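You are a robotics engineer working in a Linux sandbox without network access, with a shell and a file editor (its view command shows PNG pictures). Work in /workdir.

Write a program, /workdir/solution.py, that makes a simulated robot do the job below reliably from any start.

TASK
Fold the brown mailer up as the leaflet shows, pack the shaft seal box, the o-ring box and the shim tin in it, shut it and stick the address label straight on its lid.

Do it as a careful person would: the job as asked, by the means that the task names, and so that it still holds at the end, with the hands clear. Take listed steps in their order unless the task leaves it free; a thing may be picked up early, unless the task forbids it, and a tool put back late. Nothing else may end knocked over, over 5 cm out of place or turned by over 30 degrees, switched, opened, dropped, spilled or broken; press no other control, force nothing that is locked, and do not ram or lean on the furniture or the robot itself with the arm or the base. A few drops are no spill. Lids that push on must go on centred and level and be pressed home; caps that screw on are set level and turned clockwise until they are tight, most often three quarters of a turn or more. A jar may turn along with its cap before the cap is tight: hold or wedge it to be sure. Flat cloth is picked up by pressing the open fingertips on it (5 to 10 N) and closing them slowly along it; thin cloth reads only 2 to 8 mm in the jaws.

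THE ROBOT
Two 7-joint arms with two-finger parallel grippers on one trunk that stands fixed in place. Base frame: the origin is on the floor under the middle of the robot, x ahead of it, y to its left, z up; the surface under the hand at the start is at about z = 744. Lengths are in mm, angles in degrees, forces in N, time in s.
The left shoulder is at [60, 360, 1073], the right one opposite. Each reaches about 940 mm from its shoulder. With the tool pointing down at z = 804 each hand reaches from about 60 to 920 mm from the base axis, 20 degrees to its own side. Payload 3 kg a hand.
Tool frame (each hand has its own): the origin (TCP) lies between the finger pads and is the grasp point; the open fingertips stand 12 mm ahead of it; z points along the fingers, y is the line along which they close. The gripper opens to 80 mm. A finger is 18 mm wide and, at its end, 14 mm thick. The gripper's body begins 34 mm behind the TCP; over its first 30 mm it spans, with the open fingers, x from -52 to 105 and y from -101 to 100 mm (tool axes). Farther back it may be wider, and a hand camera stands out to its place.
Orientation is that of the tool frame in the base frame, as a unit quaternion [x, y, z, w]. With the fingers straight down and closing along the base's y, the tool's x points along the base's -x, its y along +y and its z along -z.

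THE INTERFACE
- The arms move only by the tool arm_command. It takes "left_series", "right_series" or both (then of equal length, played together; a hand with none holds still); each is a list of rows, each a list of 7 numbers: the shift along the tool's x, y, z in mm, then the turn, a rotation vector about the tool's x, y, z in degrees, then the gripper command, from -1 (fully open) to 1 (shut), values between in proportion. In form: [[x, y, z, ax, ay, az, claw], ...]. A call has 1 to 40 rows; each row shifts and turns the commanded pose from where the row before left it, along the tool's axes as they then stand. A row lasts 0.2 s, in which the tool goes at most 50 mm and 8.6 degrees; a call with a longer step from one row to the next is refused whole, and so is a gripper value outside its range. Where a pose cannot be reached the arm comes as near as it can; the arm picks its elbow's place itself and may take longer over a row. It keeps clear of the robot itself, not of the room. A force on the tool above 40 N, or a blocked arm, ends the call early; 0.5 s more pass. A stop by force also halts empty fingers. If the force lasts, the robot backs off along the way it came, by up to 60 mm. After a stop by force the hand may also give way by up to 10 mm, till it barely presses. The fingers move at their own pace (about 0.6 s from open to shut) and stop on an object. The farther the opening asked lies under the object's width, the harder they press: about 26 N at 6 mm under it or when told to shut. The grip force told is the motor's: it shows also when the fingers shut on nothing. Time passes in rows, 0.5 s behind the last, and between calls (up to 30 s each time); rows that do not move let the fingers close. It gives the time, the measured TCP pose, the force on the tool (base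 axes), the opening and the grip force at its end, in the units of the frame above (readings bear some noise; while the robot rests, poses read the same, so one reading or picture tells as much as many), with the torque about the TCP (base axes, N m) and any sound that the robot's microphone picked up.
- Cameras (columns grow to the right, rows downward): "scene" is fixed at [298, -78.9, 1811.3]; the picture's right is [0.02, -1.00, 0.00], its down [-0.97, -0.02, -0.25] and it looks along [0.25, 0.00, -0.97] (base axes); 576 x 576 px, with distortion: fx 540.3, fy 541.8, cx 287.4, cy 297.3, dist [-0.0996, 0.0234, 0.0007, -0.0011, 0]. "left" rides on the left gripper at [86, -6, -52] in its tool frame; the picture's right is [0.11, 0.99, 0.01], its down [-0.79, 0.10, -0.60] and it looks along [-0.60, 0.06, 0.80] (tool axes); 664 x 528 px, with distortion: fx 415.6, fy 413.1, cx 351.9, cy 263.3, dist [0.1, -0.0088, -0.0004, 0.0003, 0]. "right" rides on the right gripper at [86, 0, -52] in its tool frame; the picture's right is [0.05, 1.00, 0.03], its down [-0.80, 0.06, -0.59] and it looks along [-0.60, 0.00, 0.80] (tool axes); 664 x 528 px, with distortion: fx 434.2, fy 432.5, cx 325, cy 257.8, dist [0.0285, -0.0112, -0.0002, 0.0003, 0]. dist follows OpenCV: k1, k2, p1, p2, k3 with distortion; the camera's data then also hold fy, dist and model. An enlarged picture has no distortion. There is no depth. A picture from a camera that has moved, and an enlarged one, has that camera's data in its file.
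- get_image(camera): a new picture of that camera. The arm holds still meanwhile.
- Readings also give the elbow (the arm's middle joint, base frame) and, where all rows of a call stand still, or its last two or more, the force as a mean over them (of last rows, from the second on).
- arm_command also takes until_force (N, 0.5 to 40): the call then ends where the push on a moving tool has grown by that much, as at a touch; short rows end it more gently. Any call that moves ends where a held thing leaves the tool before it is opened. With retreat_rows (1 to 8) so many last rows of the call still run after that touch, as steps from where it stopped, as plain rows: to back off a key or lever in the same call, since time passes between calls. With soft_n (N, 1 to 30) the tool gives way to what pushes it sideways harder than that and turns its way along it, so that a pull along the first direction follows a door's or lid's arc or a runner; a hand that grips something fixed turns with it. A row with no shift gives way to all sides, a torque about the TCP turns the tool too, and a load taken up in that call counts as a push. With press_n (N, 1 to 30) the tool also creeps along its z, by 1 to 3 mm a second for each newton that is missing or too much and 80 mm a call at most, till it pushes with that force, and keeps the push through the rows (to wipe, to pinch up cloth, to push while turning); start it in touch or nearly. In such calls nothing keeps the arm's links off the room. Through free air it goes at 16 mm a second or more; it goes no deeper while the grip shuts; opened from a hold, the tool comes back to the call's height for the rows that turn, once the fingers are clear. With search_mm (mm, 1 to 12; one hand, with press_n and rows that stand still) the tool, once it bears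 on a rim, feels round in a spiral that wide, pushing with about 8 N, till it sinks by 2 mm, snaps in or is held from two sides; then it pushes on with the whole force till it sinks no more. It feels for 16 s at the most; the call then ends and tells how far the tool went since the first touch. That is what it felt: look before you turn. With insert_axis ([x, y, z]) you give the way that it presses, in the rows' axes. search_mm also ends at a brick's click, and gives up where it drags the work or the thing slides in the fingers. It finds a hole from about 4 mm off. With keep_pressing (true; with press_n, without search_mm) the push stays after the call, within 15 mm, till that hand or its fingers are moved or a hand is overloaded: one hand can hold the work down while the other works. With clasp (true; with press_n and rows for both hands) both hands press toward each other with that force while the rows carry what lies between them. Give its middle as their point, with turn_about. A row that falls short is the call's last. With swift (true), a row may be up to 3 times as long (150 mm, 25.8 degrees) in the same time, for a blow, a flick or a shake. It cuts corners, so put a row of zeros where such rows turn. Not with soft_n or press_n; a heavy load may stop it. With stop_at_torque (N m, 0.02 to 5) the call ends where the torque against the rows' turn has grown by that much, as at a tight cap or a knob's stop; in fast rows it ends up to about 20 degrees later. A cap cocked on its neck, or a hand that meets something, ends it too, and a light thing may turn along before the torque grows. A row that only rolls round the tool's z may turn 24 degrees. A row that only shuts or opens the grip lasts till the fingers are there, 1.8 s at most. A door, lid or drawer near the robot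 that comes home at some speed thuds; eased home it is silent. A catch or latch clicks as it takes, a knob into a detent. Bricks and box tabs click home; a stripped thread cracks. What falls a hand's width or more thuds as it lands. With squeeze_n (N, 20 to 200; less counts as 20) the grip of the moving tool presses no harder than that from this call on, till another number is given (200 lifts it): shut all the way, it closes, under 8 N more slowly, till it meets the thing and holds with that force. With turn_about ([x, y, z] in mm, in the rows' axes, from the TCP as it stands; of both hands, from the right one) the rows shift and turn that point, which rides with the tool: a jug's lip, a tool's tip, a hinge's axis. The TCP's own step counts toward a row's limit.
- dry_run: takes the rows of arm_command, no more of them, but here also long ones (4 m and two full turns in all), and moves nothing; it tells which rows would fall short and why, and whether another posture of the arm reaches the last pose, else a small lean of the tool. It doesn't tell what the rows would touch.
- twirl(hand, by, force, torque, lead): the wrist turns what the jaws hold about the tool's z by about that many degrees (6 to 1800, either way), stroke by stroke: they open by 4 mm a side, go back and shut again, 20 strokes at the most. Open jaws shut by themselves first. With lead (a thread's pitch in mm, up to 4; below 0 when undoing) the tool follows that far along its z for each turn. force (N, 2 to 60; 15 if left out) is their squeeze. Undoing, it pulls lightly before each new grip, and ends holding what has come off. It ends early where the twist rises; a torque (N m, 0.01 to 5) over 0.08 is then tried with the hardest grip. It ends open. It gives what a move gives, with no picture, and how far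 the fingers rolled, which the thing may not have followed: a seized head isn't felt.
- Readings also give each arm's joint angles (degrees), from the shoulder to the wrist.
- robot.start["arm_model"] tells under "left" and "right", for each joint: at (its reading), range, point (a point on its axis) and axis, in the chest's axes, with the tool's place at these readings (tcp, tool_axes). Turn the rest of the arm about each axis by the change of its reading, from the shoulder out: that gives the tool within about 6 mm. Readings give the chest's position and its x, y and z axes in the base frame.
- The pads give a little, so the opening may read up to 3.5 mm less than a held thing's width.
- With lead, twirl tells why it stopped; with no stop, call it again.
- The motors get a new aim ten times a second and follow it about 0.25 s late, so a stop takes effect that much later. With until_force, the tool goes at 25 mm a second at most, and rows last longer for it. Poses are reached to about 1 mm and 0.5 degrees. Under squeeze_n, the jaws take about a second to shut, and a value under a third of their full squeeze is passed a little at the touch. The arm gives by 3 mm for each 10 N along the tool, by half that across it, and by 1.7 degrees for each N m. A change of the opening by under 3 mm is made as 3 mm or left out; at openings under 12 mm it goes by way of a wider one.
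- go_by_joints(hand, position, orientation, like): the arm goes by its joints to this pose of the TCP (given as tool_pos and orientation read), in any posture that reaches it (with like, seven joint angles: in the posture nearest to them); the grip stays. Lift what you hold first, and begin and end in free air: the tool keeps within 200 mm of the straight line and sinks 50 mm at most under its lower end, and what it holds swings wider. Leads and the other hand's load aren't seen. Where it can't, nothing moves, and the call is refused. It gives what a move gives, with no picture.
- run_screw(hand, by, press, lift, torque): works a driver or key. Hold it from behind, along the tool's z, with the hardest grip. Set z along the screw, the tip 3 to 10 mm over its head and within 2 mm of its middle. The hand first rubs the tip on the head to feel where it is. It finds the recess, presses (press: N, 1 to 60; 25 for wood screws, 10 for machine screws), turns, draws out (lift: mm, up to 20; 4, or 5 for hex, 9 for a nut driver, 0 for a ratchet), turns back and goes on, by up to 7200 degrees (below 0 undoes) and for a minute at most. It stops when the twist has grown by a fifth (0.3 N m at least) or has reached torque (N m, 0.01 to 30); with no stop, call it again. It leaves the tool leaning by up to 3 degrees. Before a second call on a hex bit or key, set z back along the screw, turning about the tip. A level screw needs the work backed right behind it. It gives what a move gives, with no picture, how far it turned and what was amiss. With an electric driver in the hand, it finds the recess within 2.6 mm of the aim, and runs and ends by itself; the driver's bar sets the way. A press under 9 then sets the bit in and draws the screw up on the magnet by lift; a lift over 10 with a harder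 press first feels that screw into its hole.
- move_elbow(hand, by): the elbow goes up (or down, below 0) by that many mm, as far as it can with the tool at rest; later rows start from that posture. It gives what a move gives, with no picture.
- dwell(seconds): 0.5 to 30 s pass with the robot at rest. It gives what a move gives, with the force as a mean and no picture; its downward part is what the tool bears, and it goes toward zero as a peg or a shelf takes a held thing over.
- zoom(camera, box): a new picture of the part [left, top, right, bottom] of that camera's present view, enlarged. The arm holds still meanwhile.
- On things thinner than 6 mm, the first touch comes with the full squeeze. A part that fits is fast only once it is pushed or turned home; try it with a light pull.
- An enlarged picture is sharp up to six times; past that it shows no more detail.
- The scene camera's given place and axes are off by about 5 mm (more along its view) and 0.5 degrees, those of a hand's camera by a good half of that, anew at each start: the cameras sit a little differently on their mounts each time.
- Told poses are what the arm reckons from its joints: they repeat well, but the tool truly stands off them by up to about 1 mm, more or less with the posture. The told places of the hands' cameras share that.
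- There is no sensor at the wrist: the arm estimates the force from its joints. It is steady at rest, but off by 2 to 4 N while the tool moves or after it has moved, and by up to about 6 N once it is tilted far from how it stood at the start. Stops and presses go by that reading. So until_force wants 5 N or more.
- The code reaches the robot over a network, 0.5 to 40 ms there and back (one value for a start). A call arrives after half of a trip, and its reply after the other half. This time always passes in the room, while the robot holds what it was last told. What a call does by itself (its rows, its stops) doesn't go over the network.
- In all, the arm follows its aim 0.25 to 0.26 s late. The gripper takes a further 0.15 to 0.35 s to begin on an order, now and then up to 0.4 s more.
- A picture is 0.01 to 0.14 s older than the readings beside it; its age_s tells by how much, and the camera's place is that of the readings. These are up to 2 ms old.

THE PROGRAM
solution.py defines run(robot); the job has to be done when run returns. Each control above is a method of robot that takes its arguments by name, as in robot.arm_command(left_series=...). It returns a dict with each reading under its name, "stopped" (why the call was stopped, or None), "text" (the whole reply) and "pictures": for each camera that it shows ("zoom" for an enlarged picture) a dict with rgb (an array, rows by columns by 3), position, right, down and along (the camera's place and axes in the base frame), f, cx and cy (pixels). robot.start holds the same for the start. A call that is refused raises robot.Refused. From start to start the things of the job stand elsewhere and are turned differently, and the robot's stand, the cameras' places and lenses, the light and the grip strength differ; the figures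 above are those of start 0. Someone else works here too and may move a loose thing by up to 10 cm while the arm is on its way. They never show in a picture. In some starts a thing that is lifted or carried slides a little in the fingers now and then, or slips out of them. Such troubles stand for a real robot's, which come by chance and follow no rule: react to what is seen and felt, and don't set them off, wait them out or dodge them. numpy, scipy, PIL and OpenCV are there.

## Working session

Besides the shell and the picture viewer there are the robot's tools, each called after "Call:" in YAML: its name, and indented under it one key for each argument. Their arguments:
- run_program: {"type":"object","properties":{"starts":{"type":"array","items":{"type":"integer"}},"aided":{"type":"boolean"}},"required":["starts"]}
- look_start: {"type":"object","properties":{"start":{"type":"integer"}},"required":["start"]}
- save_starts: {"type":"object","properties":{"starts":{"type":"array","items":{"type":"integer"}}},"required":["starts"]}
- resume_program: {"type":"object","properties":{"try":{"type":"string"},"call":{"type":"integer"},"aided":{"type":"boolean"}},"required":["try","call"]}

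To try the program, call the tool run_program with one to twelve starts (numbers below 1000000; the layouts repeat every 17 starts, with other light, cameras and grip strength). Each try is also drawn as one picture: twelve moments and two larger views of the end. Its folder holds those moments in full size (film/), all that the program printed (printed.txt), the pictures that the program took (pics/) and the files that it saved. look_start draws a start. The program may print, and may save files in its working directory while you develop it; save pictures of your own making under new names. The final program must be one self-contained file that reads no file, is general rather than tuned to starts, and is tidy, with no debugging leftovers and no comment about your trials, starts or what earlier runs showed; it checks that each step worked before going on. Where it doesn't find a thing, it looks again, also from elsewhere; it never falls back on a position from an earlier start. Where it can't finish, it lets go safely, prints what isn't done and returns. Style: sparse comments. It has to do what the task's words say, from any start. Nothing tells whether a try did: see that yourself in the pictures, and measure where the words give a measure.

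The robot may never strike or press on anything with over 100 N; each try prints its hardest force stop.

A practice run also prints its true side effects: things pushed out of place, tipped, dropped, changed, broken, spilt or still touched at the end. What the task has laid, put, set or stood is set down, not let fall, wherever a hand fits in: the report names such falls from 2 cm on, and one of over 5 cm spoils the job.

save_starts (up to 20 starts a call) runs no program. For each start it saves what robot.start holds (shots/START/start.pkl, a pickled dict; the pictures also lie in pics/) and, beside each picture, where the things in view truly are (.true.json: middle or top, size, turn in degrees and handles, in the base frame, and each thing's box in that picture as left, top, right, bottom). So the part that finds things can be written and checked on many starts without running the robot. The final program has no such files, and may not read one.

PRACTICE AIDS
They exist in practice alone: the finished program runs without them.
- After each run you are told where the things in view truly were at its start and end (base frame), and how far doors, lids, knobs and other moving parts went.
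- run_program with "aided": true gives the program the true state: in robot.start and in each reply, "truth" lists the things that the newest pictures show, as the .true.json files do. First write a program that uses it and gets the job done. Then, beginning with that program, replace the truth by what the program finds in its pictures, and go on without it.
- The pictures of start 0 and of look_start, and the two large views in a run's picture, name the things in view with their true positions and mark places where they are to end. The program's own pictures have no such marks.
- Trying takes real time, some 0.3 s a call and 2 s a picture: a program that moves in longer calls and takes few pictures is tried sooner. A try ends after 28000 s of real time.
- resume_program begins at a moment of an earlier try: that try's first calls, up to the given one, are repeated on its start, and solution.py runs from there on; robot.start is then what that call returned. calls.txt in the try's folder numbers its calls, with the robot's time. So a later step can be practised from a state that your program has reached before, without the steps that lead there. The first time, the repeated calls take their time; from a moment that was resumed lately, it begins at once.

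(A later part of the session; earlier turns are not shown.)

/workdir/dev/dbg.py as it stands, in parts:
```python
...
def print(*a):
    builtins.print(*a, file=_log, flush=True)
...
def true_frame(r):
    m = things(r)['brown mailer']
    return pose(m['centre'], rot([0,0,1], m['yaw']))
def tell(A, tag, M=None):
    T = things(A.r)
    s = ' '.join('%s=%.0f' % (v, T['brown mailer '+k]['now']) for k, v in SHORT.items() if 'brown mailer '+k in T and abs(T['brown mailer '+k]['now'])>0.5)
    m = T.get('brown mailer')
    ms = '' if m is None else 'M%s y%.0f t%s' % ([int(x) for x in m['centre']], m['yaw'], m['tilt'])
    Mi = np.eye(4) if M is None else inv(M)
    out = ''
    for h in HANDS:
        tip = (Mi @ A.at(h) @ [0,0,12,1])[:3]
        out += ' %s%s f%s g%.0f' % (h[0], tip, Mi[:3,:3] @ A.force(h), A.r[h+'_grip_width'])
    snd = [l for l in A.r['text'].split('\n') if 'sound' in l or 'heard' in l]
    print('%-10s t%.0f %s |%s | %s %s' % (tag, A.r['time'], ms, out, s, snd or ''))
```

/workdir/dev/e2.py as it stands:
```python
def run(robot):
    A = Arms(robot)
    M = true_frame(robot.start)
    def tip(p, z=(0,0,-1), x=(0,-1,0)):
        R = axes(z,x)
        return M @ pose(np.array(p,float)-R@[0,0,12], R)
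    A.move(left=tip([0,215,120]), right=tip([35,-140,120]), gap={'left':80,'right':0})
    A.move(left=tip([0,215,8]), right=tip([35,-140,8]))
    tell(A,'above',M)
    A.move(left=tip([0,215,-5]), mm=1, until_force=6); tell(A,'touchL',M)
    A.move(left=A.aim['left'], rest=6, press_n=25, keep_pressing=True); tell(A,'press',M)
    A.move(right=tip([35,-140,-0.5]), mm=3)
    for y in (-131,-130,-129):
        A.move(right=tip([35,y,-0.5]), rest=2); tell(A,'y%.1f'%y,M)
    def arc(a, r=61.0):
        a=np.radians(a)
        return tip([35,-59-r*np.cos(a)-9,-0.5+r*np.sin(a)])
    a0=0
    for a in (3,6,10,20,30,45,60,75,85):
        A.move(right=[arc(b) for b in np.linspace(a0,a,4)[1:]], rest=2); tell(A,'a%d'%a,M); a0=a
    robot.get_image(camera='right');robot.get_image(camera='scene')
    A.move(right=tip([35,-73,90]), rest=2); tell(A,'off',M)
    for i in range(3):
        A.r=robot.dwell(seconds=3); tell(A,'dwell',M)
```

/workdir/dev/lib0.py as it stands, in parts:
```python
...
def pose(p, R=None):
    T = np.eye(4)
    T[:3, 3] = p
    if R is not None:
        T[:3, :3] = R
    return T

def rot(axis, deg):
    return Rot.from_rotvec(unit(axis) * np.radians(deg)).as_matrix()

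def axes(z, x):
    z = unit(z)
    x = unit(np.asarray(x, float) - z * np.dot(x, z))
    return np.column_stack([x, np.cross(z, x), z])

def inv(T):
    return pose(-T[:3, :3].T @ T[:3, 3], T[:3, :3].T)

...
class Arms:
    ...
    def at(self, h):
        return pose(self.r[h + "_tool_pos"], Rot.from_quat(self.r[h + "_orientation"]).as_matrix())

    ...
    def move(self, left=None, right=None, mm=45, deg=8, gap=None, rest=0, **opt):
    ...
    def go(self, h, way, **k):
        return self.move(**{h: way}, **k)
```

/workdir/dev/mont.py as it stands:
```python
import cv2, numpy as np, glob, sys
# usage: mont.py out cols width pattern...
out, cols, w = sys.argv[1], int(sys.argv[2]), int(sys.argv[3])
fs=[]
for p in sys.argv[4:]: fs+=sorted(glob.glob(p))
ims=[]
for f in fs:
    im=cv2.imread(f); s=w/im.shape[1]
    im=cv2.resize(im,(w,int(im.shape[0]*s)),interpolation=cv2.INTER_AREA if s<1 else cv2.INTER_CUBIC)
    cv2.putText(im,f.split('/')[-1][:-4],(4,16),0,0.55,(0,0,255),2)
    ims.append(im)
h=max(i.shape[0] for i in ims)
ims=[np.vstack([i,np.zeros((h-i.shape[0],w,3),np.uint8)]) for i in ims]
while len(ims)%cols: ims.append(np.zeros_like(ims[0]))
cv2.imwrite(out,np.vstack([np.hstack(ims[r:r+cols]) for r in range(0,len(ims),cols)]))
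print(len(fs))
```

Call:
run_program:
  starts: [14]
  aided: true

```text
start 14: the program ran to its end; ended at 38 s after 23 calls; force stops 0; side effects: so mailer lid is still touched; picture: runs/005_start14/film.png
truly, at the start (base frame, mm): brown mailer middle [509.0, -57.0, 746.0], turned -81.0 degrees; shaft seal box middle [648.0, 323.0, 754.0], turned 12.0 degrees; brown mailer inside top [512.0, -56.0, 747.0], turned -81.0 degrees; o-ring box middle [796.0, 110.0, 752.0], turned 170.0 degrees; shim tin middle [636.0, 228.0, 753.0], turned 161.0 degrees; address label middle [618.0, -300.0, 819.0], turned -106.0 degrees; label feeder middle [656.0, -311.0, 782.0], turned -106.0 degrees; brown mailer right inner wall middle [539.0, -249.0, 746.0], turned to 0.0 degrees (shut 90.0, open 0.0); brown mailer right wall top middle [533.0, -215.0, 746.0], turned to 0.0 degrees (shut 90.0, open 0.0); brown mailer right outer wall middle [528.0, -180.0, 746.0], turned to -0.0 degrees (shut 90.0, open 0.0); brown mailer right back ear middle [615.0, -158.0, 746.0], turned to 0.0 degrees (shut 90.0, open 0.0); brown mailer right front ear middle [439.0, -186.0, 746.0], turned to -0.0 degrees (shut 90.0, open 0.0); brown mailer right lid wing middle [703.0, -133.0, 746.0], turned to 0.0 degrees (shut 90.0, open 0.0); brown mailer back wall middle [598.0, -43.0, 746.0], turned to -0.0 degrees (shut 90.0, open 0.0); brown mailer left inner wall middle [478.0, 135.0, 746.0], turned to 0.0 degrees (shut 90.0, open 0.0); brown mailer front wall middle [419.0, -71.0, 746.0], turned to 0.0 degrees (shut 90.0, open 0.0)
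truly, at the end (base frame, mm): brown mailer middle [511.0, -58.0, 746.0], turned -81.0 degrees; shaft seal box middle [648.0, 323.0, 754.0], turned 12.0 degrees; brown mailer inside top [515.0, -58.0, 747.0], turned -81.0 degrees; o-ring box middle [796.0, 110.0, 752.0], turned 170.0 degrees; shim tin middle [636.0, 228.0, 753.0], turned 161.0 degrees; address label middle [618.0, -300.0, 819.0], turned -106.0 degrees; brown mailer lid middle [688.0, -30.0, 746.0], turned to -0.0 degrees (shut 90.0, open 0.0); brown mailer tuck flap middle [773.0, -17.0, 746.0], turned to 0.1 degrees (shut 90.0, open 0.0); brown mailer front wall middle [422.0, -72.0, 746.0], turned to 0.0 degrees (shut 90.0, open 0.0); brown mailer left lid wing middle [673.0, 74.0, 746.0], turned to 0.0 degrees (shut 90.0, open 0.0); brown mailer right lid wing middle [705.0, -134.0, 746.0], turned to 0.0 degrees (shut 90.0, open 0.0); brown mailer back wall middle [601.0, -44.0, 746.0], turned to -0.0 degrees (shut 90.0, open 0.0); brown mailer right front ear middle [441.0, -187.0, 746.0], turned to 0.0 degrees (shut 90.0, open 0.0); brown mailer right outer wall middle [531.0, -182.0, 746.0], turned to -0.0 degrees (shut 90.0, open 0.0); brown mailer left back ear middle [581.0, 70.0, 746.0], turned to 0.0 degrees (shut 90.0, open 0.0); brown mailer right back ear middle [617.0, -159.0, 746.0], turned to 0.0 degrees (shut 90.0, open 0.0)
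truly, parts that move: brown mailer right inner wall turns from 90 (shut) to 0 (open) degrees: 0 at the start, 0 to 0 on the way, 0 at the end; brown mailer right wall top turns from 90 (shut) to 0 (open) degrees: 0 at the start, 0 to 0 on the way, -0 at the end; brown mailer right outer wall turns from 90 (shut) to 0 (open) degrees: -0 at the start, -0 to -0 on the way, -0 at the end; brown mailer right back ear turns from 90 (shut) to 0 (open) degrees: 0 at the start, 0 to 0 on the way, 0 at the end; brown mailer right front ear turns from 90 (shut) to 0 (open) degrees: -0 at the start, -0 to -0 on the way, 0 at the end; brown mailer right lid wing turns from 90 (shut) to 0 (open) degrees: 0 at the start, 0 to 0 on the way, 0 at the end; brown mailer back wall turns from 90 (shut) to 0 (open) degrees: -0 at the start, -0 to -0 on the way, -0 at the end; brown mailer left inner wall turns from 90 (shut) to 0 (open) degrees: 0 at the start, 0 to 0 on the way, 0 at the end
```

```bash
cd /workdir; cat $(ls -d runs/* | tail -1)/log.txt
```

```text
above      t4 M[509, -57, 746] y-81 t0 | l[ -0.4 214.7   9.1] f[-0.5 -2.   0.2] g80 r[  35.  -140.5    8.2] f[-0.1 -1.3  1.1] g0 |  
touchL     t6 M[509, -57, 746] y-81 t0 | l[ -0.4 214.6   1.6] f[-1.  -0.7  1.1] g80 r[  35.4 -140.6    7.8] f[-0.8 -1.5  0.7] g0 |  
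press      t8 M[511, -58, 746] y-81 t0 | l[  1.3 217.    1.3] f[-6.4 -7.1 25.6] g80 r[  35.3 -141.1    8.1] f[-0.8 -1.6  0.7] g0 |  
y-131.0    t11 M[511, -58, 746] y-81 t0 | l[  1.3 217.    1.3] f[-6.5 -7.  25.5] g80 r[  35.1 -131.7   -0.4] f[-1.4 -1.4  1.3] g0 |  
y-130.0    t12 M[511, -58, 746] y-81 t0 | l[  1.3 217.    1.3] f[-6.4 -7.1 25.6] g80 r[  34.8 -131.2   -0.1] f[-1.8 -1.2  1.4] g0 |  
y-129.0    t13 M[511, -58, 746] y-81 t0 | l[  1.3 217.    1.3] f[-6.4 -7.1 25.6] g80 r[  35.3 -130.    -0.6] f[-1.9 -0.8  1.4] g0 |  
a3         t14 M[511, -58, 746] y-81 t0 | l[  1.3 217.    1.3] f[-6.3 -7.  25.5] g80 r[  35.  -130.3    2.9] f[-0.  -0.3 -1.2] g0 |  
a6         t16 M[511, -58, 746] y-81 t0 | l[  1.3 217.    1.3] f[-6.3 -6.9 25.5] g80 r[  35.  -129.9    5.9] f[-0.5  1.1  0. ] g0 |  
a10        t18 M[511, -58, 746] y-81 t0 | l[  1.3 217.    1.3] f[-6.3 -6.9 25.5] g80 r[  35.1 -128.9   10.7] f[-0.7 -1.1 -0.6] g0 |  
a20        t19 M[511, -58, 746] y-81 t0 | l[  1.4 216.9   1.3] f[-6.1 -6.8 25.4] g80 r[  34.6 -126.1   20.8] f[-1.1 -0.   0.8] g0 |  
a30        t21 M[511, -58, 746] y-81 t0 | l[  1.4 216.9   1.3] f[-6.2 -6.8 25.4] g80 r[  35.3 -121.7   30.4] f[-0.6  0.1 -0.1] g0 |  
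a45        t22 M[511, -58, 746] y-81 t0 | l[  1.5 217.    1.3] f[-6.1 -6.8 25.5] g80 r[  35.  -112.4   42.7] f[-1.  -0.  -0.4] g0 |  
a60        t24 M[511, -58, 746] y-81 t0 | l[  1.5 217.    1.3] f[-6.1 -6.7 25.4] g80 r[ 35.1 -99.8  53. ] f[-1.8 -1.3 -0.3] g0 |  
a75        t25 M[511, -58, 746] y-81 t0 | l[  1.5 217.    1.3] f[-6.1 -6.8 25.4] g80 r[ 35.4 -84.9  59.3] f[-1.5  0.1  0.3] g0 |  
a85        t27 M[511, -58, 746] y-81 t0 | l[  1.5 217.    1.3] f[-6.1 -6.7 25.4] g80 r[ 35.  -74.3  60.6] f[-0.5 -1.3  0.5] g0 |  
off        t28 M[511, -58, 746] y-81 t0 | l[  1.5 217.    1.3] f[-5.9 -6.8 25.2] g80 r[ 35.4 -73.7  90.3] f[-0.3 -0.2  0.6] g0 |  
dwell      t31 M[511, -58, 746] y-81 t0 | l[  1.5 217.    1.3] f[-5.8 -6.8 25.3] g80 r[ 35.4 -73.7  90.2] f[-0.3 -0.2  0.5] g0 |  
dwell      t35 M[511, -58, 746] y-81 t0 | l[  1.5 217.    1.3] f[-5.8 -6.6 25.3] g80 r[ 35.4 -73.7  90.2] f[-0.4 -0.3  0.6] g0 |  
dwell      t38 M[511, -58, 746] y-81 t0 | l[  1.5 217.1   1.3] f[-5.7 -6.5 25.2] g80 r[ 35.4 -73.7  90.2] f[-0.5 -0.3  0.6] g0 |  
```

```bash
cd /workdir; python3 - <<'EOF'
s=open('dev/e2.py').read()
s=s.replace("press_n=25, keep_pressing=True); tell(A,'press',M)","press_n=20, keep_pressing=True); tell(A,'press',M); M=true_frame(A.r)")
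s=s.replace("(-131,-130,-129)","(-131,-129,-127)").replace("r=61.0","r=59.0")
s=s.replace("range(3):","range(2):")
open('dev/e2.py','w').write(s)
EOF
cat dev/lib0.py dev/dbg.py dev/e2.py > solution.py
```

```text
(no output)
```

Call:
run_program:
  starts: [14]
  aided: true

```text
start 14: the program ran to its end; ended at 35 s after 22 calls; force stops 0; side effects: so mailer lid is still touched; picture: runs/006_start14/film.png
truly, at the start (base frame, mm): brown mailer middle [509.0, -57.0, 746.0], turned -81.0 degrees; shaft seal box middle [648.0, 323.0, 754.0], turned 12.0 degrees; brown mailer inside top [512.0, -56.0, 747.0], turned -81.0 degrees; o-ring box middle [796.0, 110.0, 752.0], turned 170.0 degrees; shim tin middle [636.0, 228.0, 753.0], turned 161.0 degrees; address label middle [618.0, -300.0, 819.0], turned -106.0 degrees; label feeder middle [656.0, -311.0, 782.0], turned -106.0 degrees; brown mailer right inner wall middle [539.0, -249.0, 746.0], turned to 0.0 degrees (shut 90.0, open 0.0); brown mailer right wall top middle [533.0, -215.0, 746.0], turned to 0.0 degrees (shut 90.0, open 0.0); brown mailer right outer wall middle [528.0, -180.0, 746.0], turned to -0.0 degrees (shut 90.0, open 0.0); brown mailer right back ear middle [615.0, -158.0, 746.0], turned to 0.0 degrees (shut 90.0, open 0.0); brown mailer right front ear middle [439.0, -186.0, 746.0], turned to -0.0 degrees (shut 90.0, open 0.0); brown mailer right lid wing middle [703.0, -133.0, 746.0], turned to 0.0 degrees (shut 90.0, open 0.0); brown mailer back wall middle [598.0, -43.0, 746.0], turned to -0.0 degrees (shut 90.0, open 0.0); brown mailer left inner wall middle [478.0, 135.0, 746.0], turned to 0.0 degrees (shut 90.0, open 0.0); brown mailer front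 wall middle [419.0, -71.0, 746.0], turned to 0.0 degrees (shut 90.0, open 0.0)
truly, at the end (base frame, mm): brown mailer middle [512.0, -58.0, 746.0], turned -81.0 degrees; shaft seal box middle [648.0, 323.0, 754.0], turned 12.0 degrees; brown mailer inside top [516.0, -57.0, 747.0], turned -81.0 degrees; o-ring box middle [796.0, 110.0, 752.0], turned 170.0 degrees; shim tin middle [636.0, 228.0, 753.0], turned 161.0 degrees; address label middle [618.0, -300.0, 819.0], turned -106.0 degrees; brown mailer lid middle [689.0, -30.0, 746.0], turned to 0.2 degrees (shut 90.0, open 0.0); brown mailer tuck flap middle [773.0, -17.0, 746.0], turned to 0.0 degrees (shut 90.0, open 0.0); brown mailer front wall middle [423.0, -72.0, 746.0], turned to 0.9 degrees (shut 90.0, open 0.0); brown mailer left lid wing middle [674.0, 74.0, 746.0], turned to 0.0 degrees (shut 90.0, open 0.0); brown mailer right lid wing middle [706.0, -134.0, 746.0], turned to 0.0 degrees (shut 90.0, open 0.0); brown mailer back wall middle [601.0, -44.0, 746.0], turned to -0.3 degrees (shut 90.0, open 0.0); brown mailer right front ear middle [442.0, -186.0, 746.0], turned to -0.0 degrees (shut 90.0, open 0.0); brown mailer right outer wall middle [531.0, -181.0, 746.0], turned to -0.0 degrees (shut 90.0, open 0.0); brown mailer left back ear middle [582.0, 71.0, 746.0], turned to 0.0 degrees (shut 90.0, open 0.0); brown mailer right back ear middle [618.0, -159.0, 746.0], turned to 0.0 degrees (shut 90.0, open 0.0)
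truly, parts that move: brown mailer right inner wall turns from 90 (shut) to 0 (open) degrees: 0 at the start, 0 to 0 on the way, 0 at the end; brown mailer right wall top turns from 90 (shut) to 0 (open) degrees: 0 at the start, 0 to 0 on the way, 0 at the end; brown mailer right outer wall turns from 90 (shut) to 0 (open) degrees: -0 at the start, -0 to -0 on the way, -0 at the end; brown mailer right back ear turns from 90 (shut) to 0 (open) degrees: 0 at the start, 0 to 0 on the way, 0 at the end; brown mailer right front ear turns from 90 (shut) to 0 (open) degrees: -0 at the start, -0 to -0 on the way, -0 at the end; brown mailer right lid wing turns from 90 (shut) to 0 (open) degrees: 0 at the start, 0 to 0 on the way, 0 at the end; brown mailer back wall turns from 90 (shut) to 0 (open) degrees: -0 at the start, -0.3 to 1.5 on the way, -0.3 at the end; brown mailer left inner wall turns from 90 (shut) to 0 (open) degrees: 0 at the start, 0 to 0 on the way, 0 at the end
```

```bash
cd /workdir; cat $(ls -d runs/* | tail -1)/log.txt
```

```text
above      t4 M[509, -57, 746] y-81 t0 | l[ -0.4 214.4   7.2] f[-0.6 -1.4 -1.1] g80 r[  36.  -140.     8.1] f[-0.  -1.3  0.7] g0 |  
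touchL     t7 M[509, -57, 746] y-81 t0 | l[ -0.2 215.3   1.8] f[-1.  -1.2  0.7] g80 r[  35.5 -140.4    8.1] f[-0.7 -0.9  0.1] g0 |  
press      t9 M[510, -58, 746] y-81 t0 | l[  0.6 216.1   1.3] f[-7.2 -6.6 20. ] g80 r[  35.2 -140.5    8.4] f[-0.7 -0.9  0.2] g0 |  
y-131.0    t11 M[510, -58, 746] y-81 t0 | l[ -0.4 215.5   1.3] f[-6.9 -6.2 19.8] g80 r[  35.2 -131.6   -0.2] f[-0.2 -1.1 -0.1] g0 |  
y-129.0    t12 M[510, -58, 746] y-81 t0 | l[ -0.3 215.6   1.3] f[-6.2 -5.  19.3] g80 r[  35.9 -130.6   -0.1] f[-0.1 -3.4 -0.6] g0 |  
y-127.0    t13 M[511, -58, 746] y-81 t0 | l[  0.1 216.5   1.2] f[-5.1 -3.2 20.3] g80 r[  35.5 -129.9   -0.1] f[-0.1 -6.2  0.6] g0 |  
a3         t15 M[511, -58, 747] y-81 t1 | l[  0.1 216.9   1.2] f[-4.2 -2.4 20.5] g80 r[  35.4 -129.7    2.1] f[ 0.1 -4.8 -1.1] g0 |  
a6         t16 M[511, -58, 748] y-81 t1 | l[  0.1 217.    1.2] f[-4.1 -2.  20.4] g80 r[  35.6 -129.2    4.6] f[ 0.5 -6.  -0.8] g0 | B=1 
a10        t18 M[512, -58, 750] y-81 t3 | l[  0.2 217.    1.3] f[-3.8 -1.6 20.3] g80 r[  35.2 -129.     9.4] f[ 0.2 -7.2 -0.4] g0 | B=2 lid=1 
a20        t19 M[512, -58, 746] y-81 t0 | l[  0.3 217.2   1.3] f[-3.8 -1.2 20. ] g80 r[  35.3 -123.7   20.1] f[-0.5 -0.9  0.4] g0 | F=1 
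a30        t21 M[512, -58, 746] y-81 t0 | l[  0.3 217.2   1.3] f[-4.  -1.4 19.9] g80 r[  34.9 -119.1   29.2] f[-0.1 -1.  -0.4] g0 | F=1 
a45        t22 M[512, -58, 746] y-81 t0 | l[  0.3 217.2   1.3] f[-3.4 -0.9 19.3] g80 r[  35.2 -110.2   41.3] f[-1.2 -1.7  0.8] g0 | F=1 
a60        t24 M[512, -58, 746] y-81 t0 | l[  0.3 217.2   1.3] f[-3.6 -1.2 19.9] g80 r[ 34.8 -97.6  51.4] f[-1.9 -0.8 -0.3] g0 | F=1 
a75        t25 M[512, -58, 746] y-81 t0 | l[  0.3 217.2   1.3] f[-3.7 -1.2 19.8] g80 r[ 35.2 -83.8  57.3] f[-1.3 -1.1  0.4] g0 | F=1 
a85        t27 M[512, -58, 746] y-81 t0 | l[  0.3 217.2   1.3] f[-3.8 -1.3 20. ] g80 r[ 35.3 -73.4  58.6] f[-0.7 -1.6  0.7] g0 | F=1 
off        t28 M[512, -58, 746] y-81 t0 | l[  0.3 217.2   1.3] f[-3.6 -1.4 19.8] g80 r[ 34.6 -73.7  89.9] f[-0.  -1.5  0.6] g0 | F=1 
dwell      t32 M[512, -58, 746] y-81 t0 | l[  0.3 217.2   1.3] f[-3.5 -1.4 19.9] g80 r[ 34.7 -73.6  89.8] f[-0.  -1.4  0.6] g0 | F=1 
dwell      t35 M[512, -58, 746] y-81 t0 | l[  0.3 217.3   1.3] f[-3.6 -1.5 19.9] g80 r[ 34.7 -73.6  89.8] f[-0.1 -1.5  0.6] g0 | F=1 
```

```bash
cd /workdir; python3 dev/mont.py tmp/a.png 2 600 'runs/006_start14/pics/0[1-9]*_right.png' 'runs/006_start14/pics/0[1-9]*_scene.png'
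```

```text
2
```

View /workdir/tmp/a.png

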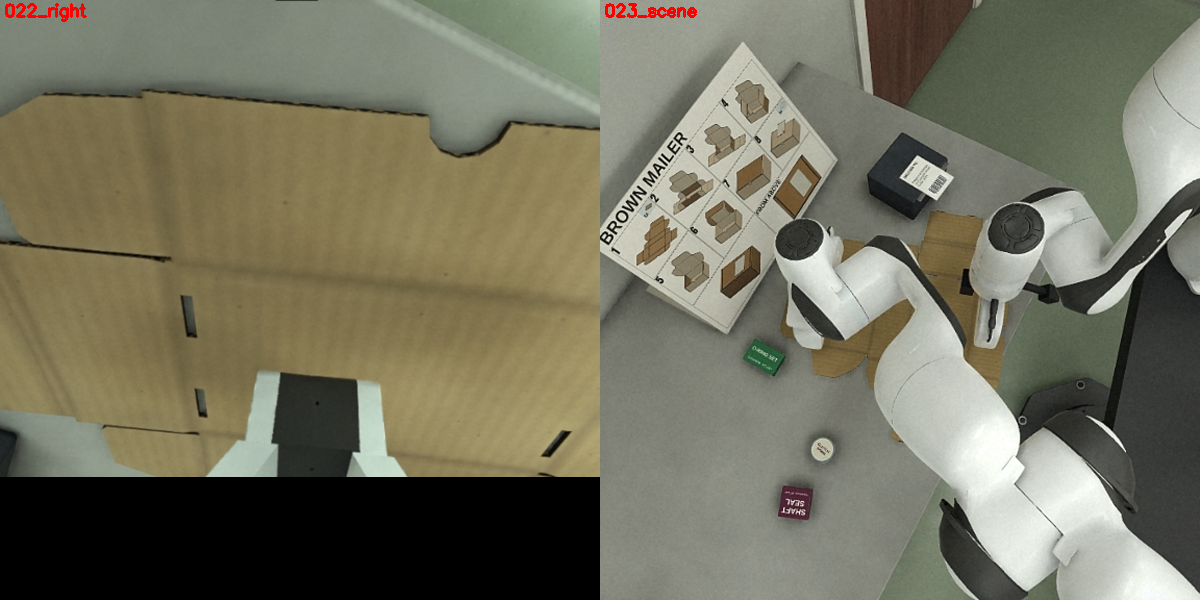

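```bash
cd /workdir; cat > dev/e2.py <<'EOF'
def run(robot):
    A = Arms(robot)
    M = true_frame(robot.start)
    def tip(p, z=(0,0,-1), x=(0,-1,0)):
        R = axes(z,x)
        return M @ pose(np.array(p,float)-R@[0,0,12], R)
    zz=(0,-0.3,-1); xx=(0,1,0)
    A.move(left=[tip([-200,45,200],x=(-1,0,0)),tip([-10,45,120],zz,xx)], right=tip([35,-140,120]), gap={'left':80,'right':0})
    A.move(left=tip([-10,45,10],zz,xx), right=tip([35,-140,8]))
    tell(A,'above',M); print(A.r['left_joint angles'],A.r['right_joint angles'])
    A.move(left=tip([-10,45,-5],zz,xx), mm=1, until_force=6); tell(A,'touchL',M)
    A.move(left=pose([0,0,-7])@A.aim['left'], rest=3); tell(A,'press',M); M=true_frame(A.r)
    A.move(right=tip([35,-140,-0.5]), mm=3)
    for y in (-131,-129,-126):
        A.move(right=tip([35,y,-0.5]), rest=2); tell(A,'y%.1f'%y,M)
    def arc(a, r=58.0):
        a=np.radians(a)
        return tip([35,-59-r*np.cos(a)-9,-0.5+r*np.sin(a)])
    a0=0
    for a in (5,10,20,30,45,60,75,85):
        A.move(right=[arc(b) for b in np.linspace(a0,a,4)[1:]], rest=2); tell(A,'a%d'%a,M); a0=a
    robot.get_image(camera='right');robot.get_image(camera='scene')
    A.move(right=tip([35,-73,90]), rest=2); tell(A,'off',M)
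    for i in range(2):
        A.r=robot.dwell(seconds=3); tell(A,'dwell',M)
EOF
cat dev/lib0.py dev/dbg.py dev/e2.py > solution.py
```

```text
(no output)
```

Call:
run_program:
  starts: [14]
  aided: true

```text
start 14: the program ran to its end; ended at 35 s after 21 calls; force stops 0; side effects: so mailer is still touched; picture: runs/007_start14/film.png
truly, at the start (base frame, mm): brown mailer middle [509.0, -57.0, 746.0], turned -81.0 degrees; shaft seal box middle [648.0, 323.0, 754.0], turned 12.0 degrees; brown mailer inside top [512.0, -56.0, 747.0], turned -81.0 degrees; o-ring box middle [796.0, 110.0, 752.0], turned 170.0 degrees; shim tin middle [636.0, 228.0, 753.0], turned 161.0 degrees; address label middle [618.0, -300.0, 819.0], turned -106.0 degrees; label feeder middle [656.0, -311.0, 782.0], turned -106.0 degrees; brown mailer right inner wall middle [539.0, -249.0, 746.0], turned to 0.0 degrees (shut 90.0, open 0.0); brown mailer right wall top middle [533.0, -215.0, 746.0], turned to 0.0 degrees (shut 90.0, open 0.0); brown mailer right outer wall middle [528.0, -180.0, 746.0], turned to -0.0 degrees (shut 90.0, open 0.0); brown mailer right back ear middle [615.0, -158.0, 746.0], turned to 0.0 degrees (shut 90.0, open 0.0); brown mailer right front ear middle [439.0, -186.0, 746.0], turned to -0.0 degrees (shut 90.0, open 0.0); brown mailer right lid wing middle [703.0, -133.0, 746.0], turned to 0.0 degrees (shut 90.0, open 0.0); brown mailer back wall middle [598.0, -43.0, 746.0], turned to -0.0 degrees (shut 90.0, open 0.0); brown mailer left inner wall middle [478.0, 135.0, 746.0], turned to 0.0 degrees (shut 90.0, open 0.0); brown mailer front wall middle [419.0, -71.0, 746.0], turned to 0.0 degrees (shut 90.0, open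 0.0)
truly, at the end (base frame, mm): brown mailer middle [512.0, -57.0, 746.0], turned -81.0 degrees; shaft seal box middle [648.0, 323.0, 754.0], turned 12.0 degrees; brown mailer inside top [516.0, -57.0, 747.0], turned -81.0 degrees; o-ring box middle [796.0, 110.0, 752.0], turned 170.0 degrees; shim tin middle [636.0, 228.0, 753.0], turned 161.0 degrees; address label middle [618.0, -300.0, 819.0], turned -106.0 degrees; brown mailer back wall middle [601.0, -43.0, 746.0], turned to -0.0 degrees (shut 90.0, open 0.0); brown mailer front wall middle [423.0, -72.0, 746.0], turned to 1.1 degrees (shut 90.0, open 0.0); brown mailer left back ear middle [581.0, 72.0, 746.0], turned to 0.0 degrees (shut 90.0, open 0.0); brown mailer left outer wall middle [492.0, 66.0, 746.0], turned to 0.2 degrees (shut 90.0, open 0.0); brown mailer right front ear middle [443.0, -186.0, 746.0], turned to -0.0 degrees (shut 90.0, open 0.0); brown mailer lid middle [689.0, -28.0, 746.0], turned to 0.1 degrees (shut 90.0, open 0.0); brown mailer right back ear middle [619.0, -157.0, 746.0], turned to 0.0 degrees (shut 90.0, open 0.0); brown mailer right outer wall middle [532.0, -181.0, 746.0], turned to 0.1 degrees (shut 90.0, open 0.0); brown mailer left wall top middle [486.0, 100.0, 746.0], turned to -0.0 degrees (shut 90.0, open 0.0); brown mailer left lid wing middle [672.0, 76.0, 746.0], turned to 0.0 degrees (shut 90.0, open 0.0)
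truly, parts that move: brown mailer right inner wall turns from 90 (shut) to 0 (open) degrees: 0 at the start, 0 to 0 on the way, 0 at the end; brown mailer right wall top turns from 90 (shut) to 0 (open) degrees: 0 at the start, 0 to 0 on the way, -0 at the end; brown mailer right outer wall turns from 90 (shut) to 0 (open) degrees: -0 at the start, -0 to 0.3 on the way, 0.1 at the end; brown mailer right back ear turns from 90 (shut) to 0 (open) degrees: 0 at the start, 0 to 0 on the way, 0 at the end; brown mailer right front ear turns from 90 (shut) to 0 (open) degrees: -0 at the start, -0 to -0 on the way, -0 at the end; brown mailer right lid wing turns from 90 (shut) to 0 (open) degrees: 0 at the start, 0 to 0 on the way, 0 at the end; brown mailer back wall turns from 90 (shut) to 0 (open) degrees: -0 at the start, -0 to 2.2 on the way, -0 at the end; brown mailer left inner wall turns from 90 (shut) to 0 (open) degrees: 0 at the start, 0 to 0 on the way, 0 at the end
```

```bash
cd /workdir; cat $(ls -d runs/* | tail -1)/log.txt
```

```text
above      t6 M[509, -57, 746] y-81 t0 | l[-10.7  44.8   9.5] f[-1.4  0.2 -0.5] g80 r[  35.5 -140.4    7.9] f[-0.5 -0.8 -0.7] g0 |  
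[15.4, 49.7, 24.0, 94.5, -9.0, 51.5, -130.9] [25.8, 19.8, 7.7, 152.8, -19.9, 8.1, 43.7]
touchL     t9 M[509, -57, 746] y-81 t0 | l[-10.7  45.    4.1] f[-1.7  0.1  0.9] g80 r[  35.4 -140.6    8. ] f[-0.5 -0.9 -0.7] g0 |  
press      t10 M[509, -57, 746] y-81 t0 | l[-9.9 45.3  3.8] f[-4.2 -4.2 15. ] g80 r[  35.2 -140.8    8.2] f[-0.5 -1.  -0.7] g0 |  
y-131.0    t12 M[509, -57, 746] y-81 t0 | l[-9.9 45.4  3.8] f[-4.4 -4.1 15. ] g80 r[  35.5 -132.    -0.6] f[-0.4 -1.5  1.2] g0 |  
y-129.0    t14 M[509, -57, 746] y-81 t0 | l[-9.9 45.6  3.8] f[-3.9 -3.5 14.6] g80 r[  35.1 -130.8   -0.4] f[ 0.6 -4.6  1.9] g0 |  
y-126.0    t15 M[512, -57, 746] y-81 t0 | l[-9.6 47.4  3.8] f[-2.6  0.6 13.1] g80 r[  35.4 -128.    -0.3] f[ 1.2 -6.9  0.3] g0 |  
a5         t16 M[512, -57, 747] y-81 t1 | l[-9.6 47.5  3.8] f[-2.5  0.7 13.2] g80 r[  35.6 -127.8    3.7] f[ 0.7 -4.8 -0.6] g0 | F=2 B=1 
a10        t18 M[512, -57, 748] y-81 t2 | l[-9.5 47.6  4. ] f[-2.5  0.9 13.4] g80 r[  35.6 -127.6    9.1] f[ 0.4 -5.8 -1.5] g0 | F=2 B=2 
a20        t19 M[512, -57, 746] y-81 t0 | l[-9.5 47.6  3.7] f[-2.5  1.3 13.1] g80 r[  35.2 -123.3   20.2] f[-0.  -0.8  0.4] g0 | F=1 
a30        t21 M[512, -57, 746] y-81 t0 | l[-9.5 47.6  3.7] f[-2.6  1.3 13.2] g80 r[  35.2 -119.2   29. ] f[-0.3 -1.  -0.6] g0 | F=1 
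a45        t22 M[512, -57, 746] y-81 t0 | l[-9.5 47.6  3.7] f[-2.5  1.3 13.2] g80 r[  35.  -110.1   40.4] f[-0.9 -1.  -0.2] g0 | F=1 
a60        t24 M[512, -57, 746] y-81 t0 | l[-9.5 47.6  3.7] f[-2.5  1.3 13.2] g80 r[ 34.7 -97.4  50.6] f[-1.3 -1.   0.1] g0 | F=1 
a75        t25 M[512, -57, 746] y-81 t0 | l[-9.5 47.6  3.7] f[-2.5  1.3 13.1] g80 r[ 34.6 -83.5  55.9] f[-0.8 -1.1  0.4] g0 | F=1 
a85        t26 M[512, -57, 746] y-81 t0 | l[-9.5 47.6  3.7] f[-2.5  1.3 13.2] g80 r[ 34.6 -83.5  55.9] f[-0.9 -1.1  0.4] g0 | F=1 
off        t28 M[512, -57, 746] y-81 t0 | l[-9.5 47.6  3.8] f[-2.2  1.2 13.1] g80 r[ 34.7 -82.8  88.4] f[-0.5 -1.4  0.2] g0 | F=1 
dwell      t31 M[512, -57, 746] y-81 t0 | l[-9.5 47.6  3.7] f[-2.3  1.2 13.2] g80 r[ 34.7 -82.8  88.4] f[-0.6 -1.4  0.3] g0 | F=1 
dwell      t35 M[512, -57, 746] y-81 t0 | l[-9.5 47.6  3.7] f[-2.2  1.3 13.2] g80 r[ 34.7 -82.8  88.4] f[-0.6 -1.4  0.3] g0 | F=1 
```

```bash
cd /workdir; python3 - <<'EOF'
s=open('dev/dbg.py').read()
s=s.replace("""snd = [l for l in A.r['text'].split('\\n') if 'sound' in l or 'heard' in l]""","""snd = [l for l in A.r['text'].split('\\n') if not any(k in l for k in ('time:','_tool_pos','_orientation','_force','force:','_torque','_grip_width','joint angles','_elbow','allow a turn','chest','as was asked','still pressing'))]""")
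open('dev/dbg.py','w').write(s)
EOF
cat > dev/e3.py <<'EOF'
def run(robot):
    A = Arms(robot)
    M = true_frame(robot.start)
    h='right'
    def hand(tau, ya, g, za):
        # inner finger's outer corner at (ya, za); tilt tau lifts the outer finger
        R = rot([1,0,0], -tau) @ axes((0,0,-1),(1,0,0))
        u = rot([1,0,0], -tau) @ [0,1,0]
        p = np.array([35,ya,za]) - u*(14+g/2) - R@[0,0,12]
        return M @ pose(p,R)
    ya=-122-3+80+14
    A.go(h, hand(-2,ya,80,120), gap=80)
    A.go(h, hand(-2,ya,80,8)); tell(A,'above',M)
    A.go(h, hand(-2,ya,80,-8), mm=1, until_force=6); tell(A,'touch',M)
    A.go(h, hand(-1,ya,80,-6), rest=3); tell(A,'press',M)
    robot.get_image(camera='right')
    A.go(h, hand(-1,ya,77,-6), gap=76, rest=4); tell(A,'g76',M)
    for tau,g in ((3,73),(6,73),(10,70),(15,70),(20,67),(25,67),(30,64),(35,64)):
        A.go(h, hand(tau,ya-(76-g),g,-6), gap=g, deg=1.5, rest=2); tell(A,'tau%d'%tau,M)
    robot.get_image(camera='right')
    A.go(h, hand(35,ya-12,64,5), gap=80, rest=4); tell(A,'open',M)
    A.go(h, pose([0,0,60])@A.aim[h]); tell(A,'off',M)
    for i in range(2):
        A.r=robot.dwell(seconds=3); tell(A,'dwell',M)
EOF
cat dev/lib0.py dev/dbg.py dev/e3.py > solution.py
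```

```text
(no output)
```

Call:
run_program:
  starts: [14]
  aided: true

```text
start 14: the program ran to its end; ended at 32 s after 19 calls; force stops 1, the hardest at 40 N; side effects: none; picture: runs/008_start14/film.png
truly, at the start (base frame, mm): brown mailer middle [509.0, -57.0, 746.0], turned -81.0 degrees; shaft seal box middle [648.0, 323.0, 754.0], turned 12.0 degrees; brown mailer inside top [512.0, -56.0, 747.0], turned -81.0 degrees; o-ring box middle [796.0, 110.0, 752.0], turned 170.0 degrees; shim tin middle [636.0, 228.0, 753.0], turned 161.0 degrees; address label middle [618.0, -300.0, 819.0], turned -106.0 degrees; label feeder middle [656.0, -311.0, 782.0], turned -106.0 degrees; brown mailer right inner wall middle [539.0, -249.0, 746.0], turned to 0.0 degrees (shut 90.0, open 0.0); brown mailer right wall top middle [533.0, -215.0, 746.0], turned to 0.0 degrees (shut 90.0, open 0.0); brown mailer right outer wall middle [528.0, -180.0, 746.0], turned to -0.0 degrees (shut 90.0, open 0.0); brown mailer right back ear middle [615.0, -158.0, 746.0], turned to 0.0 degrees (shut 90.0, open 0.0); brown mailer right front ear middle [439.0, -186.0, 746.0], turned to -0.0 degrees (shut 90.0, open 0.0); brown mailer right lid wing middle [703.0, -133.0, 746.0], turned to 0.0 degrees (shut 90.0, open 0.0); brown mailer back wall middle [598.0, -43.0, 746.0], turned to -0.0 degrees (shut 90.0, open 0.0); brown mailer left inner wall middle [478.0, 135.0, 746.0], turned to 0.0 degrees (shut 90.0, open 0.0); brown mailer front wall middle [419.0, -71.0, 746.0], turned to 0.0 degrees (shut 90.0, open 0.0)
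truly, at the end (base frame, mm): brown mailer middle [508.0, -56.0, 746.0], turned -81.0 degrees; shaft seal box middle [648.0, 323.0, 754.0], turned 12.0 degrees; brown mailer inside top [512.0, -56.0, 747.0], turned -81.0 degrees; o-ring box middle [796.0, 110.0, 752.0], turned 170.0 degrees; shim tin middle [636.0, 228.0, 753.0], turned 161.0 degrees; address label middle [618.0, -300.0, 819.0], turned -106.0 degrees; brown mailer front wall middle [419.0, -71.0, 746.0], turned to 1.1 degrees (shut 90.0, open 0.0); brown mailer right front ear middle [438.0, -185.0, 746.0], turned to 0.0 degrees (shut 90.0, open 0.0); brown mailer right outer wall middle [528.0, -180.0, 746.0], turned to 0.0 degrees (shut 90.0, open 0.0); brown mailer left front ear middle [402.0, 44.0, 746.0], turned to 0.0 degrees (shut 90.0, open 0.0); brown mailer back wall middle [598.0, -42.0, 746.0], turned to -0.0 degrees (shut 90.0, open 0.0); brown mailer left outer wall middle [488.0, 67.0, 746.0], turned to 0.1 degrees (shut 90.0, open 0.0); brown mailer right back ear middle [614.0, -157.0, 746.0], turned to 0.0 degrees (shut 90.0, open 0.0); brown mailer left wall top middle [483.0, 101.0, 746.0], turned to 0.0 degrees (shut 90.0, open 0.0); brown mailer left back ear middle [578.0, 72.0, 746.0], turned to 0.0 degrees (shut 90.0, open 0.0); brown mailer left inner wall middle [478.0, 135.0, 746.0], turned to 0.0 degrees (shut 90.0, open 0.0)
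truly, parts that move: brown mailer right inner wall turns from 90 (shut) to 0 (open) degrees: 0 at the start, 0 to 0 on the way, 0 at the end; brown mailer right wall top turns from 90 (shut) to 0 (open) degrees: 0 at the start, 0 to 0 on the way, 0 at the end; brown mailer right outer wall turns from 90 (shut) to 0 (open) degrees: -0 at the start, -0 to -0 on the way, 0 at the end; brown mailer right back ear turns from 90 (shut) to 0 (open) degrees: 0 at the start, 0 to 0 on the way, 0 at the end; brown mailer right front ear turns from 90 (shut) to 0 (open) degrees: -0 at the start, -0 to -0 on the way, 0 at the end; brown mailer right lid wing turns from 90 (shut) to 0 (open) degrees: 0 at the start, 0 to 0 on the way, 0 at the end; brown mailer back wall turns from 90 (shut) to 0 (open) degrees: -0 at the start, -0 to -0 on the way, -0 at the end; brown mailer left inner wall turns from 90 (shut) to 0 (open) degrees: 0 at the start, 0 to 0 on the way, 0 at the end
```

```bash
cd /workdir; cat $(ls -d runs/* | tail -1)/log.txt | sed 's/| l\[.*g80 r\[/| r[/'
```

```text
above      t4 M[509, -57, 746] y-81 t0 | r[ 34.4 -85.1   6.2] f[-0.9 -0.2  0.6] g80 |  
touch      t7 M[509, -57, 746] y-81 t0 | r[ 34.9 -85.2   0.3] f[-0.2 -1.7  1.7] g80 |  
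press      t8 M[509, -57, 746] y-81 t0 | r[ 34.9 -84.    0.4] f[ 3.4 -5.2 18.9] g80 |  
STOP stopped in row 3 (right hand): the force on the tool passed its limit at 40 N (the readings are from after the stop); the commanded pose is now the measured one
g76        t9 M[511, -56, 746] y-81 t0 | r[ 34.4 -82.2   0.3] f[-0.8 -0.9  1.3] g76 |  ['stops so far: 1, the hardest at 40 N', 'stopped in row 3 (right hand): the force on the tool passed its limit at 40 N (the readings are from after the stop); the commanded pose is now the measured one']
tau3       t11 M[512, -56, 746] y-81 t0 | r[ 34.5 -81.6   2.4] f[ 0.4 -2.  13.2] g72 | F=1 ['stops so far: 1, the hardest at 40 N']
tau6       t12 M[512, -56, 746] y-81 t0 | r[ 34.3 -81.6   4.6] f[ 0.4  0.1 10.5] g73 | F=1 ['stops so far: 1, the hardest at 40 N']
tau10      t14 M[511, -56, 746] y-81 t0 | r[ 34.2 -81.4   7.6] f[0.8 2.5 8.7] g70 | F=1 ['stops so far: 1, the hardest at 40 N']
tau15      t16 M[511, -56, 746] y-81 t0 | r[ 34.5 -80.8  11.7] f[ 0.   3.8 10.3] g70 | F=1 ['stops so far: 1, the hardest at 40 N']
tau20      t17 M[509, -56, 746] y-81 t0 | r[ 34.6 -80.6  15.5] f[ 0.   2.2 10.5] g67 | F=1 ['stops so far: 1, the hardest at 40 N']
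tau25      t19 M[509, -56, 746] y-81 t0 | r[ 34.6 -79.4  19.1] f[ 0.1  0.6 11.5] g66 | F=1 ['stops so far: 1, the hardest at 40 N']
tau30      t21 M[507, -57, 746] y-81 t0 | r[ 34.3 -78.1  22.1] f[ 2.5  2.4 11.3] g63 | F=1 ['stops so far: 1, the hardest at 40 N']
tau35      t22 M[507, -57, 746] y-81 t0 | r[ 34.7 -76.2  25.3] f[ 1.8  1.1 13. ] g63 | F=1 ['stops so far: 1, the hardest at 40 N']
open       t24 M[508, -56, 746] y-81 t0 | r[ 35.1 -80.4  31.8] f[-1.  -1.   1.5] g80 | F=1 ['stops so far: 1, the hardest at 40 N']
off        t25 M[508, -56, 746] y-81 t0 | r[ 34.8 -80.5  91.6] f[ 0.  -1.1 -1.6] g80 | F=1 ['stops so far: 1, the hardest at 40 N']
dwell      t29 M[508, -56, 746] y-81 t0 | r[ 34.8 -80.5  91.3] f[ 0.2 -0.9 -0.9] g80 | F=1 ['stops so far: 1, the hardest at 40 N']
dwell      t32 M[508, -56, 746] y-81 t0 | r[ 34.8 -80.5  91.3] f[ 0.1 -0.8 -0.9] g80 | F=1 ['stops so far: 1, the hardest at 40 N']
```

```bash
cd /workdir; sed -i "s/'still pressing'/'still pressing','stops so far','stopped in'/" dev/dbg.py; cat > dev/e3.py <<'EOF'
def run(robot):
    A = Arms(robot)
    M = true_frame(robot.start)
    h='right'
    def hand(tau, ya, g, za):
        R = rot([1,0,0], -tau) @ axes((0,0,-1),(1,0,0))
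        u = rot([1,0,0], -tau) @ [0,1,0]
        p = np.array([35,ya,za]) - u*(14+g/2) - R@[0,0,12]
        return M @ pose(p,R)
    def T(tag):
        tell(A,tag,M); R=(inv(M)@A.at(h)); print('    tilt %.2f'%np.degrees(np.arcsin(R[2,1])), A.r['right_wrist_torque'], A.r['right_grip_width'], A.r['right_gripper_force'])
    ya=-122-2+80+14
    A.go(h, hand(-1,ya,80,120), gap=80)
    A.go(h, hand(-0.5,ya,80,8)); T('above')
    A.go(h, hand(-0.5,ya,80,-8), mm=1, until_force=6); T('touch')
    A.go(h, hand(0.5,ya,80,-6), rest=3); T('press')
    aim=A.aim[h]
    A.go(h, aim, gap=0, rest=5, squeeze_n=20); A.aim[h]=aim; T('shut')
    robot.get_image(camera='right')
    for tau in (3,6,10,15,20,25,30,35):
        g=A.r['right_grip_width']
        A.go(h, hand(tau,ya-(80-g)/2,g,-7), deg=1.5, rest=2); T('tau%d'%tau)
    robot.get_image(camera='right')
    A.go(h, pose([0,0,10])@A.aim[h], gap=80, rest=4); tell(A,'open',M)
    A.go(h, pose([0,0,60])@A.aim[h]); tell(A,'off',M)
    for i in range(1):
        A.r=robot.dwell(seconds=3); tell(A,'dwell',M)
EOF
cat dev/lib0.py dev/dbg.py dev/e3.py > solution.py
```

```text
(no output)
```

Call:
run_program:
  starts: [14]
  aided: true

```text
start 14: the program ran to its end; ended at 29 s after 18 calls; force stops 2, the hardest at 50 N; side effects: none; picture: runs/009_start14/film.png
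truly, at the start (base frame, mm): brown mailer middle [509.0, -57.0, 746.0], turned -81.0 degrees; shaft seal box middle [648.0, 323.0, 754.0], turned 12.0 degrees; brown mailer inside top [512.0, -56.0, 747.0], turned -81.0 degrees; o-ring box middle [796.0, 110.0, 752.0], turned 170.0 degrees; shim tin middle [636.0, 228.0, 753.0], turned 161.0 degrees; address label middle [618.0, -300.0, 819.0], turned -106.0 degrees; label feeder middle [656.0, -311.0, 782.0], turned -106.0 degrees; brown mailer right inner wall middle [539.0, -249.0, 746.0], turned to 0.0 degrees (shut 90.0, open 0.0); brown mailer right wall top middle [533.0, -215.0, 746.0], turned to 0.0 degrees (shut 90.0, open 0.0); brown mailer right outer wall middle [528.0, -180.0, 746.0], turned to -0.0 degrees (shut 90.0, open 0.0); brown mailer right back ear middle [615.0, -158.0, 746.0], turned to 0.0 degrees (shut 90.0, open 0.0); brown mailer right front ear middle [439.0, -186.0, 746.0], turned to -0.0 degrees (shut 90.0, open 0.0); brown mailer right lid wing middle [703.0, -133.0, 746.0], turned to 0.0 degrees (shut 90.0, open 0.0); brown mailer back wall middle [598.0, -43.0, 746.0], turned to -0.0 degrees (shut 90.0, open 0.0); brown mailer left inner wall middle [478.0, 135.0, 746.0], turned to 0.0 degrees (shut 90.0, open 0.0); brown mailer front wall middle [419.0, -71.0, 746.0], turned to 0.0 degrees (shut 90.0, open 0.0)
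truly, at the end (base frame, mm): brown mailer middle [528.0, -50.0, 746.0], turned -81.0 degrees; shaft seal box middle [648.0, 323.0, 754.0], turned 12.0 degrees; brown mailer inside top [532.0, -49.0, 747.0], turned -81.0 degrees; o-ring box middle [796.0, 110.0, 752.0], turned 170.0 degrees; shim tin middle [636.0, 228.0, 753.0], turned 161.0 degrees; address label middle [618.0, -300.0, 819.0], turned -106.0 degrees; brown mailer front wall middle [439.0, -64.0, 746.0], turned to 0.2 degrees (shut 90.0, open 0.0); brown mailer right front ear middle [458.0, -179.0, 746.0], turned to 0.2 degrees (shut 90.0, open 0.0); brown mailer right outer wall middle [548.0, -173.0, 746.0], turned to 0.1 degrees (shut 90.0, open 0.0); brown mailer left front ear middle [421.0, 50.0, 746.0], turned to 0.0 degrees (shut 90.0, open 0.0); brown mailer left outer wall middle [508.0, 73.0, 746.0], turned to 0.2 degrees (shut 90.0, open 0.0); brown mailer back wall middle [617.0, -35.0, 746.0], turned to -0.0 degrees (shut 90.0, open 0.0); brown mailer right back ear middle [634.0, -150.0, 746.0], turned to 0.0 degrees (shut 90.0, open 0.0); brown mailer left wall top middle [502.0, 108.0, 746.0], turned to 0.0 degrees (shut 90.0, open 0.0); brown mailer left back ear middle [597.0, 79.0, 746.0], turned to 0.0 degrees (shut 90.0, open 0.0); brown mailer left inner wall middle [497.0, 142.0, 746.0], turned to 0.0 degrees (shut 90.0, open 0.0)
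truly, parts that move: brown mailer right inner wall turns from 90 (shut) to 0 (open) degrees: 0 at the start, 0 to 0 on the way, 0 at the end; brown mailer right wall top turns from 90 (shut) to 0 (open) degrees: 0 at the start, 0 to 0 on the way, 0 at the end; brown mailer right outer wall turns from 90 (shut) to 0 (open) degrees: -0 at the start, -0 to 0.1 on the way, 0.1 at the end; brown mailer right back ear turns from 90 (shut) to 0 (open) degrees: 0 at the start, 0 to 0 on the way, 0 at the end; brown mailer right front ear turns from 90 (shut) to 0 (open) degrees: -0 at the start, -0 to 0.2 on the way, 0.2 at the end; brown mailer right lid wing turns from 90 (shut) to 0 (open) degrees: 0 at the start, 0 to 0 on the way, 0 at the end; brown mailer back wall turns from 90 (shut) to 0 (open) degrees: -0 at the start, -0 to -0 on the way, -0 at the end; brown mailer left inner wall turns from 90 (shut) to 0 (open) degrees: 0 at the start, 0 to 0 on the way, 0 at the end
```

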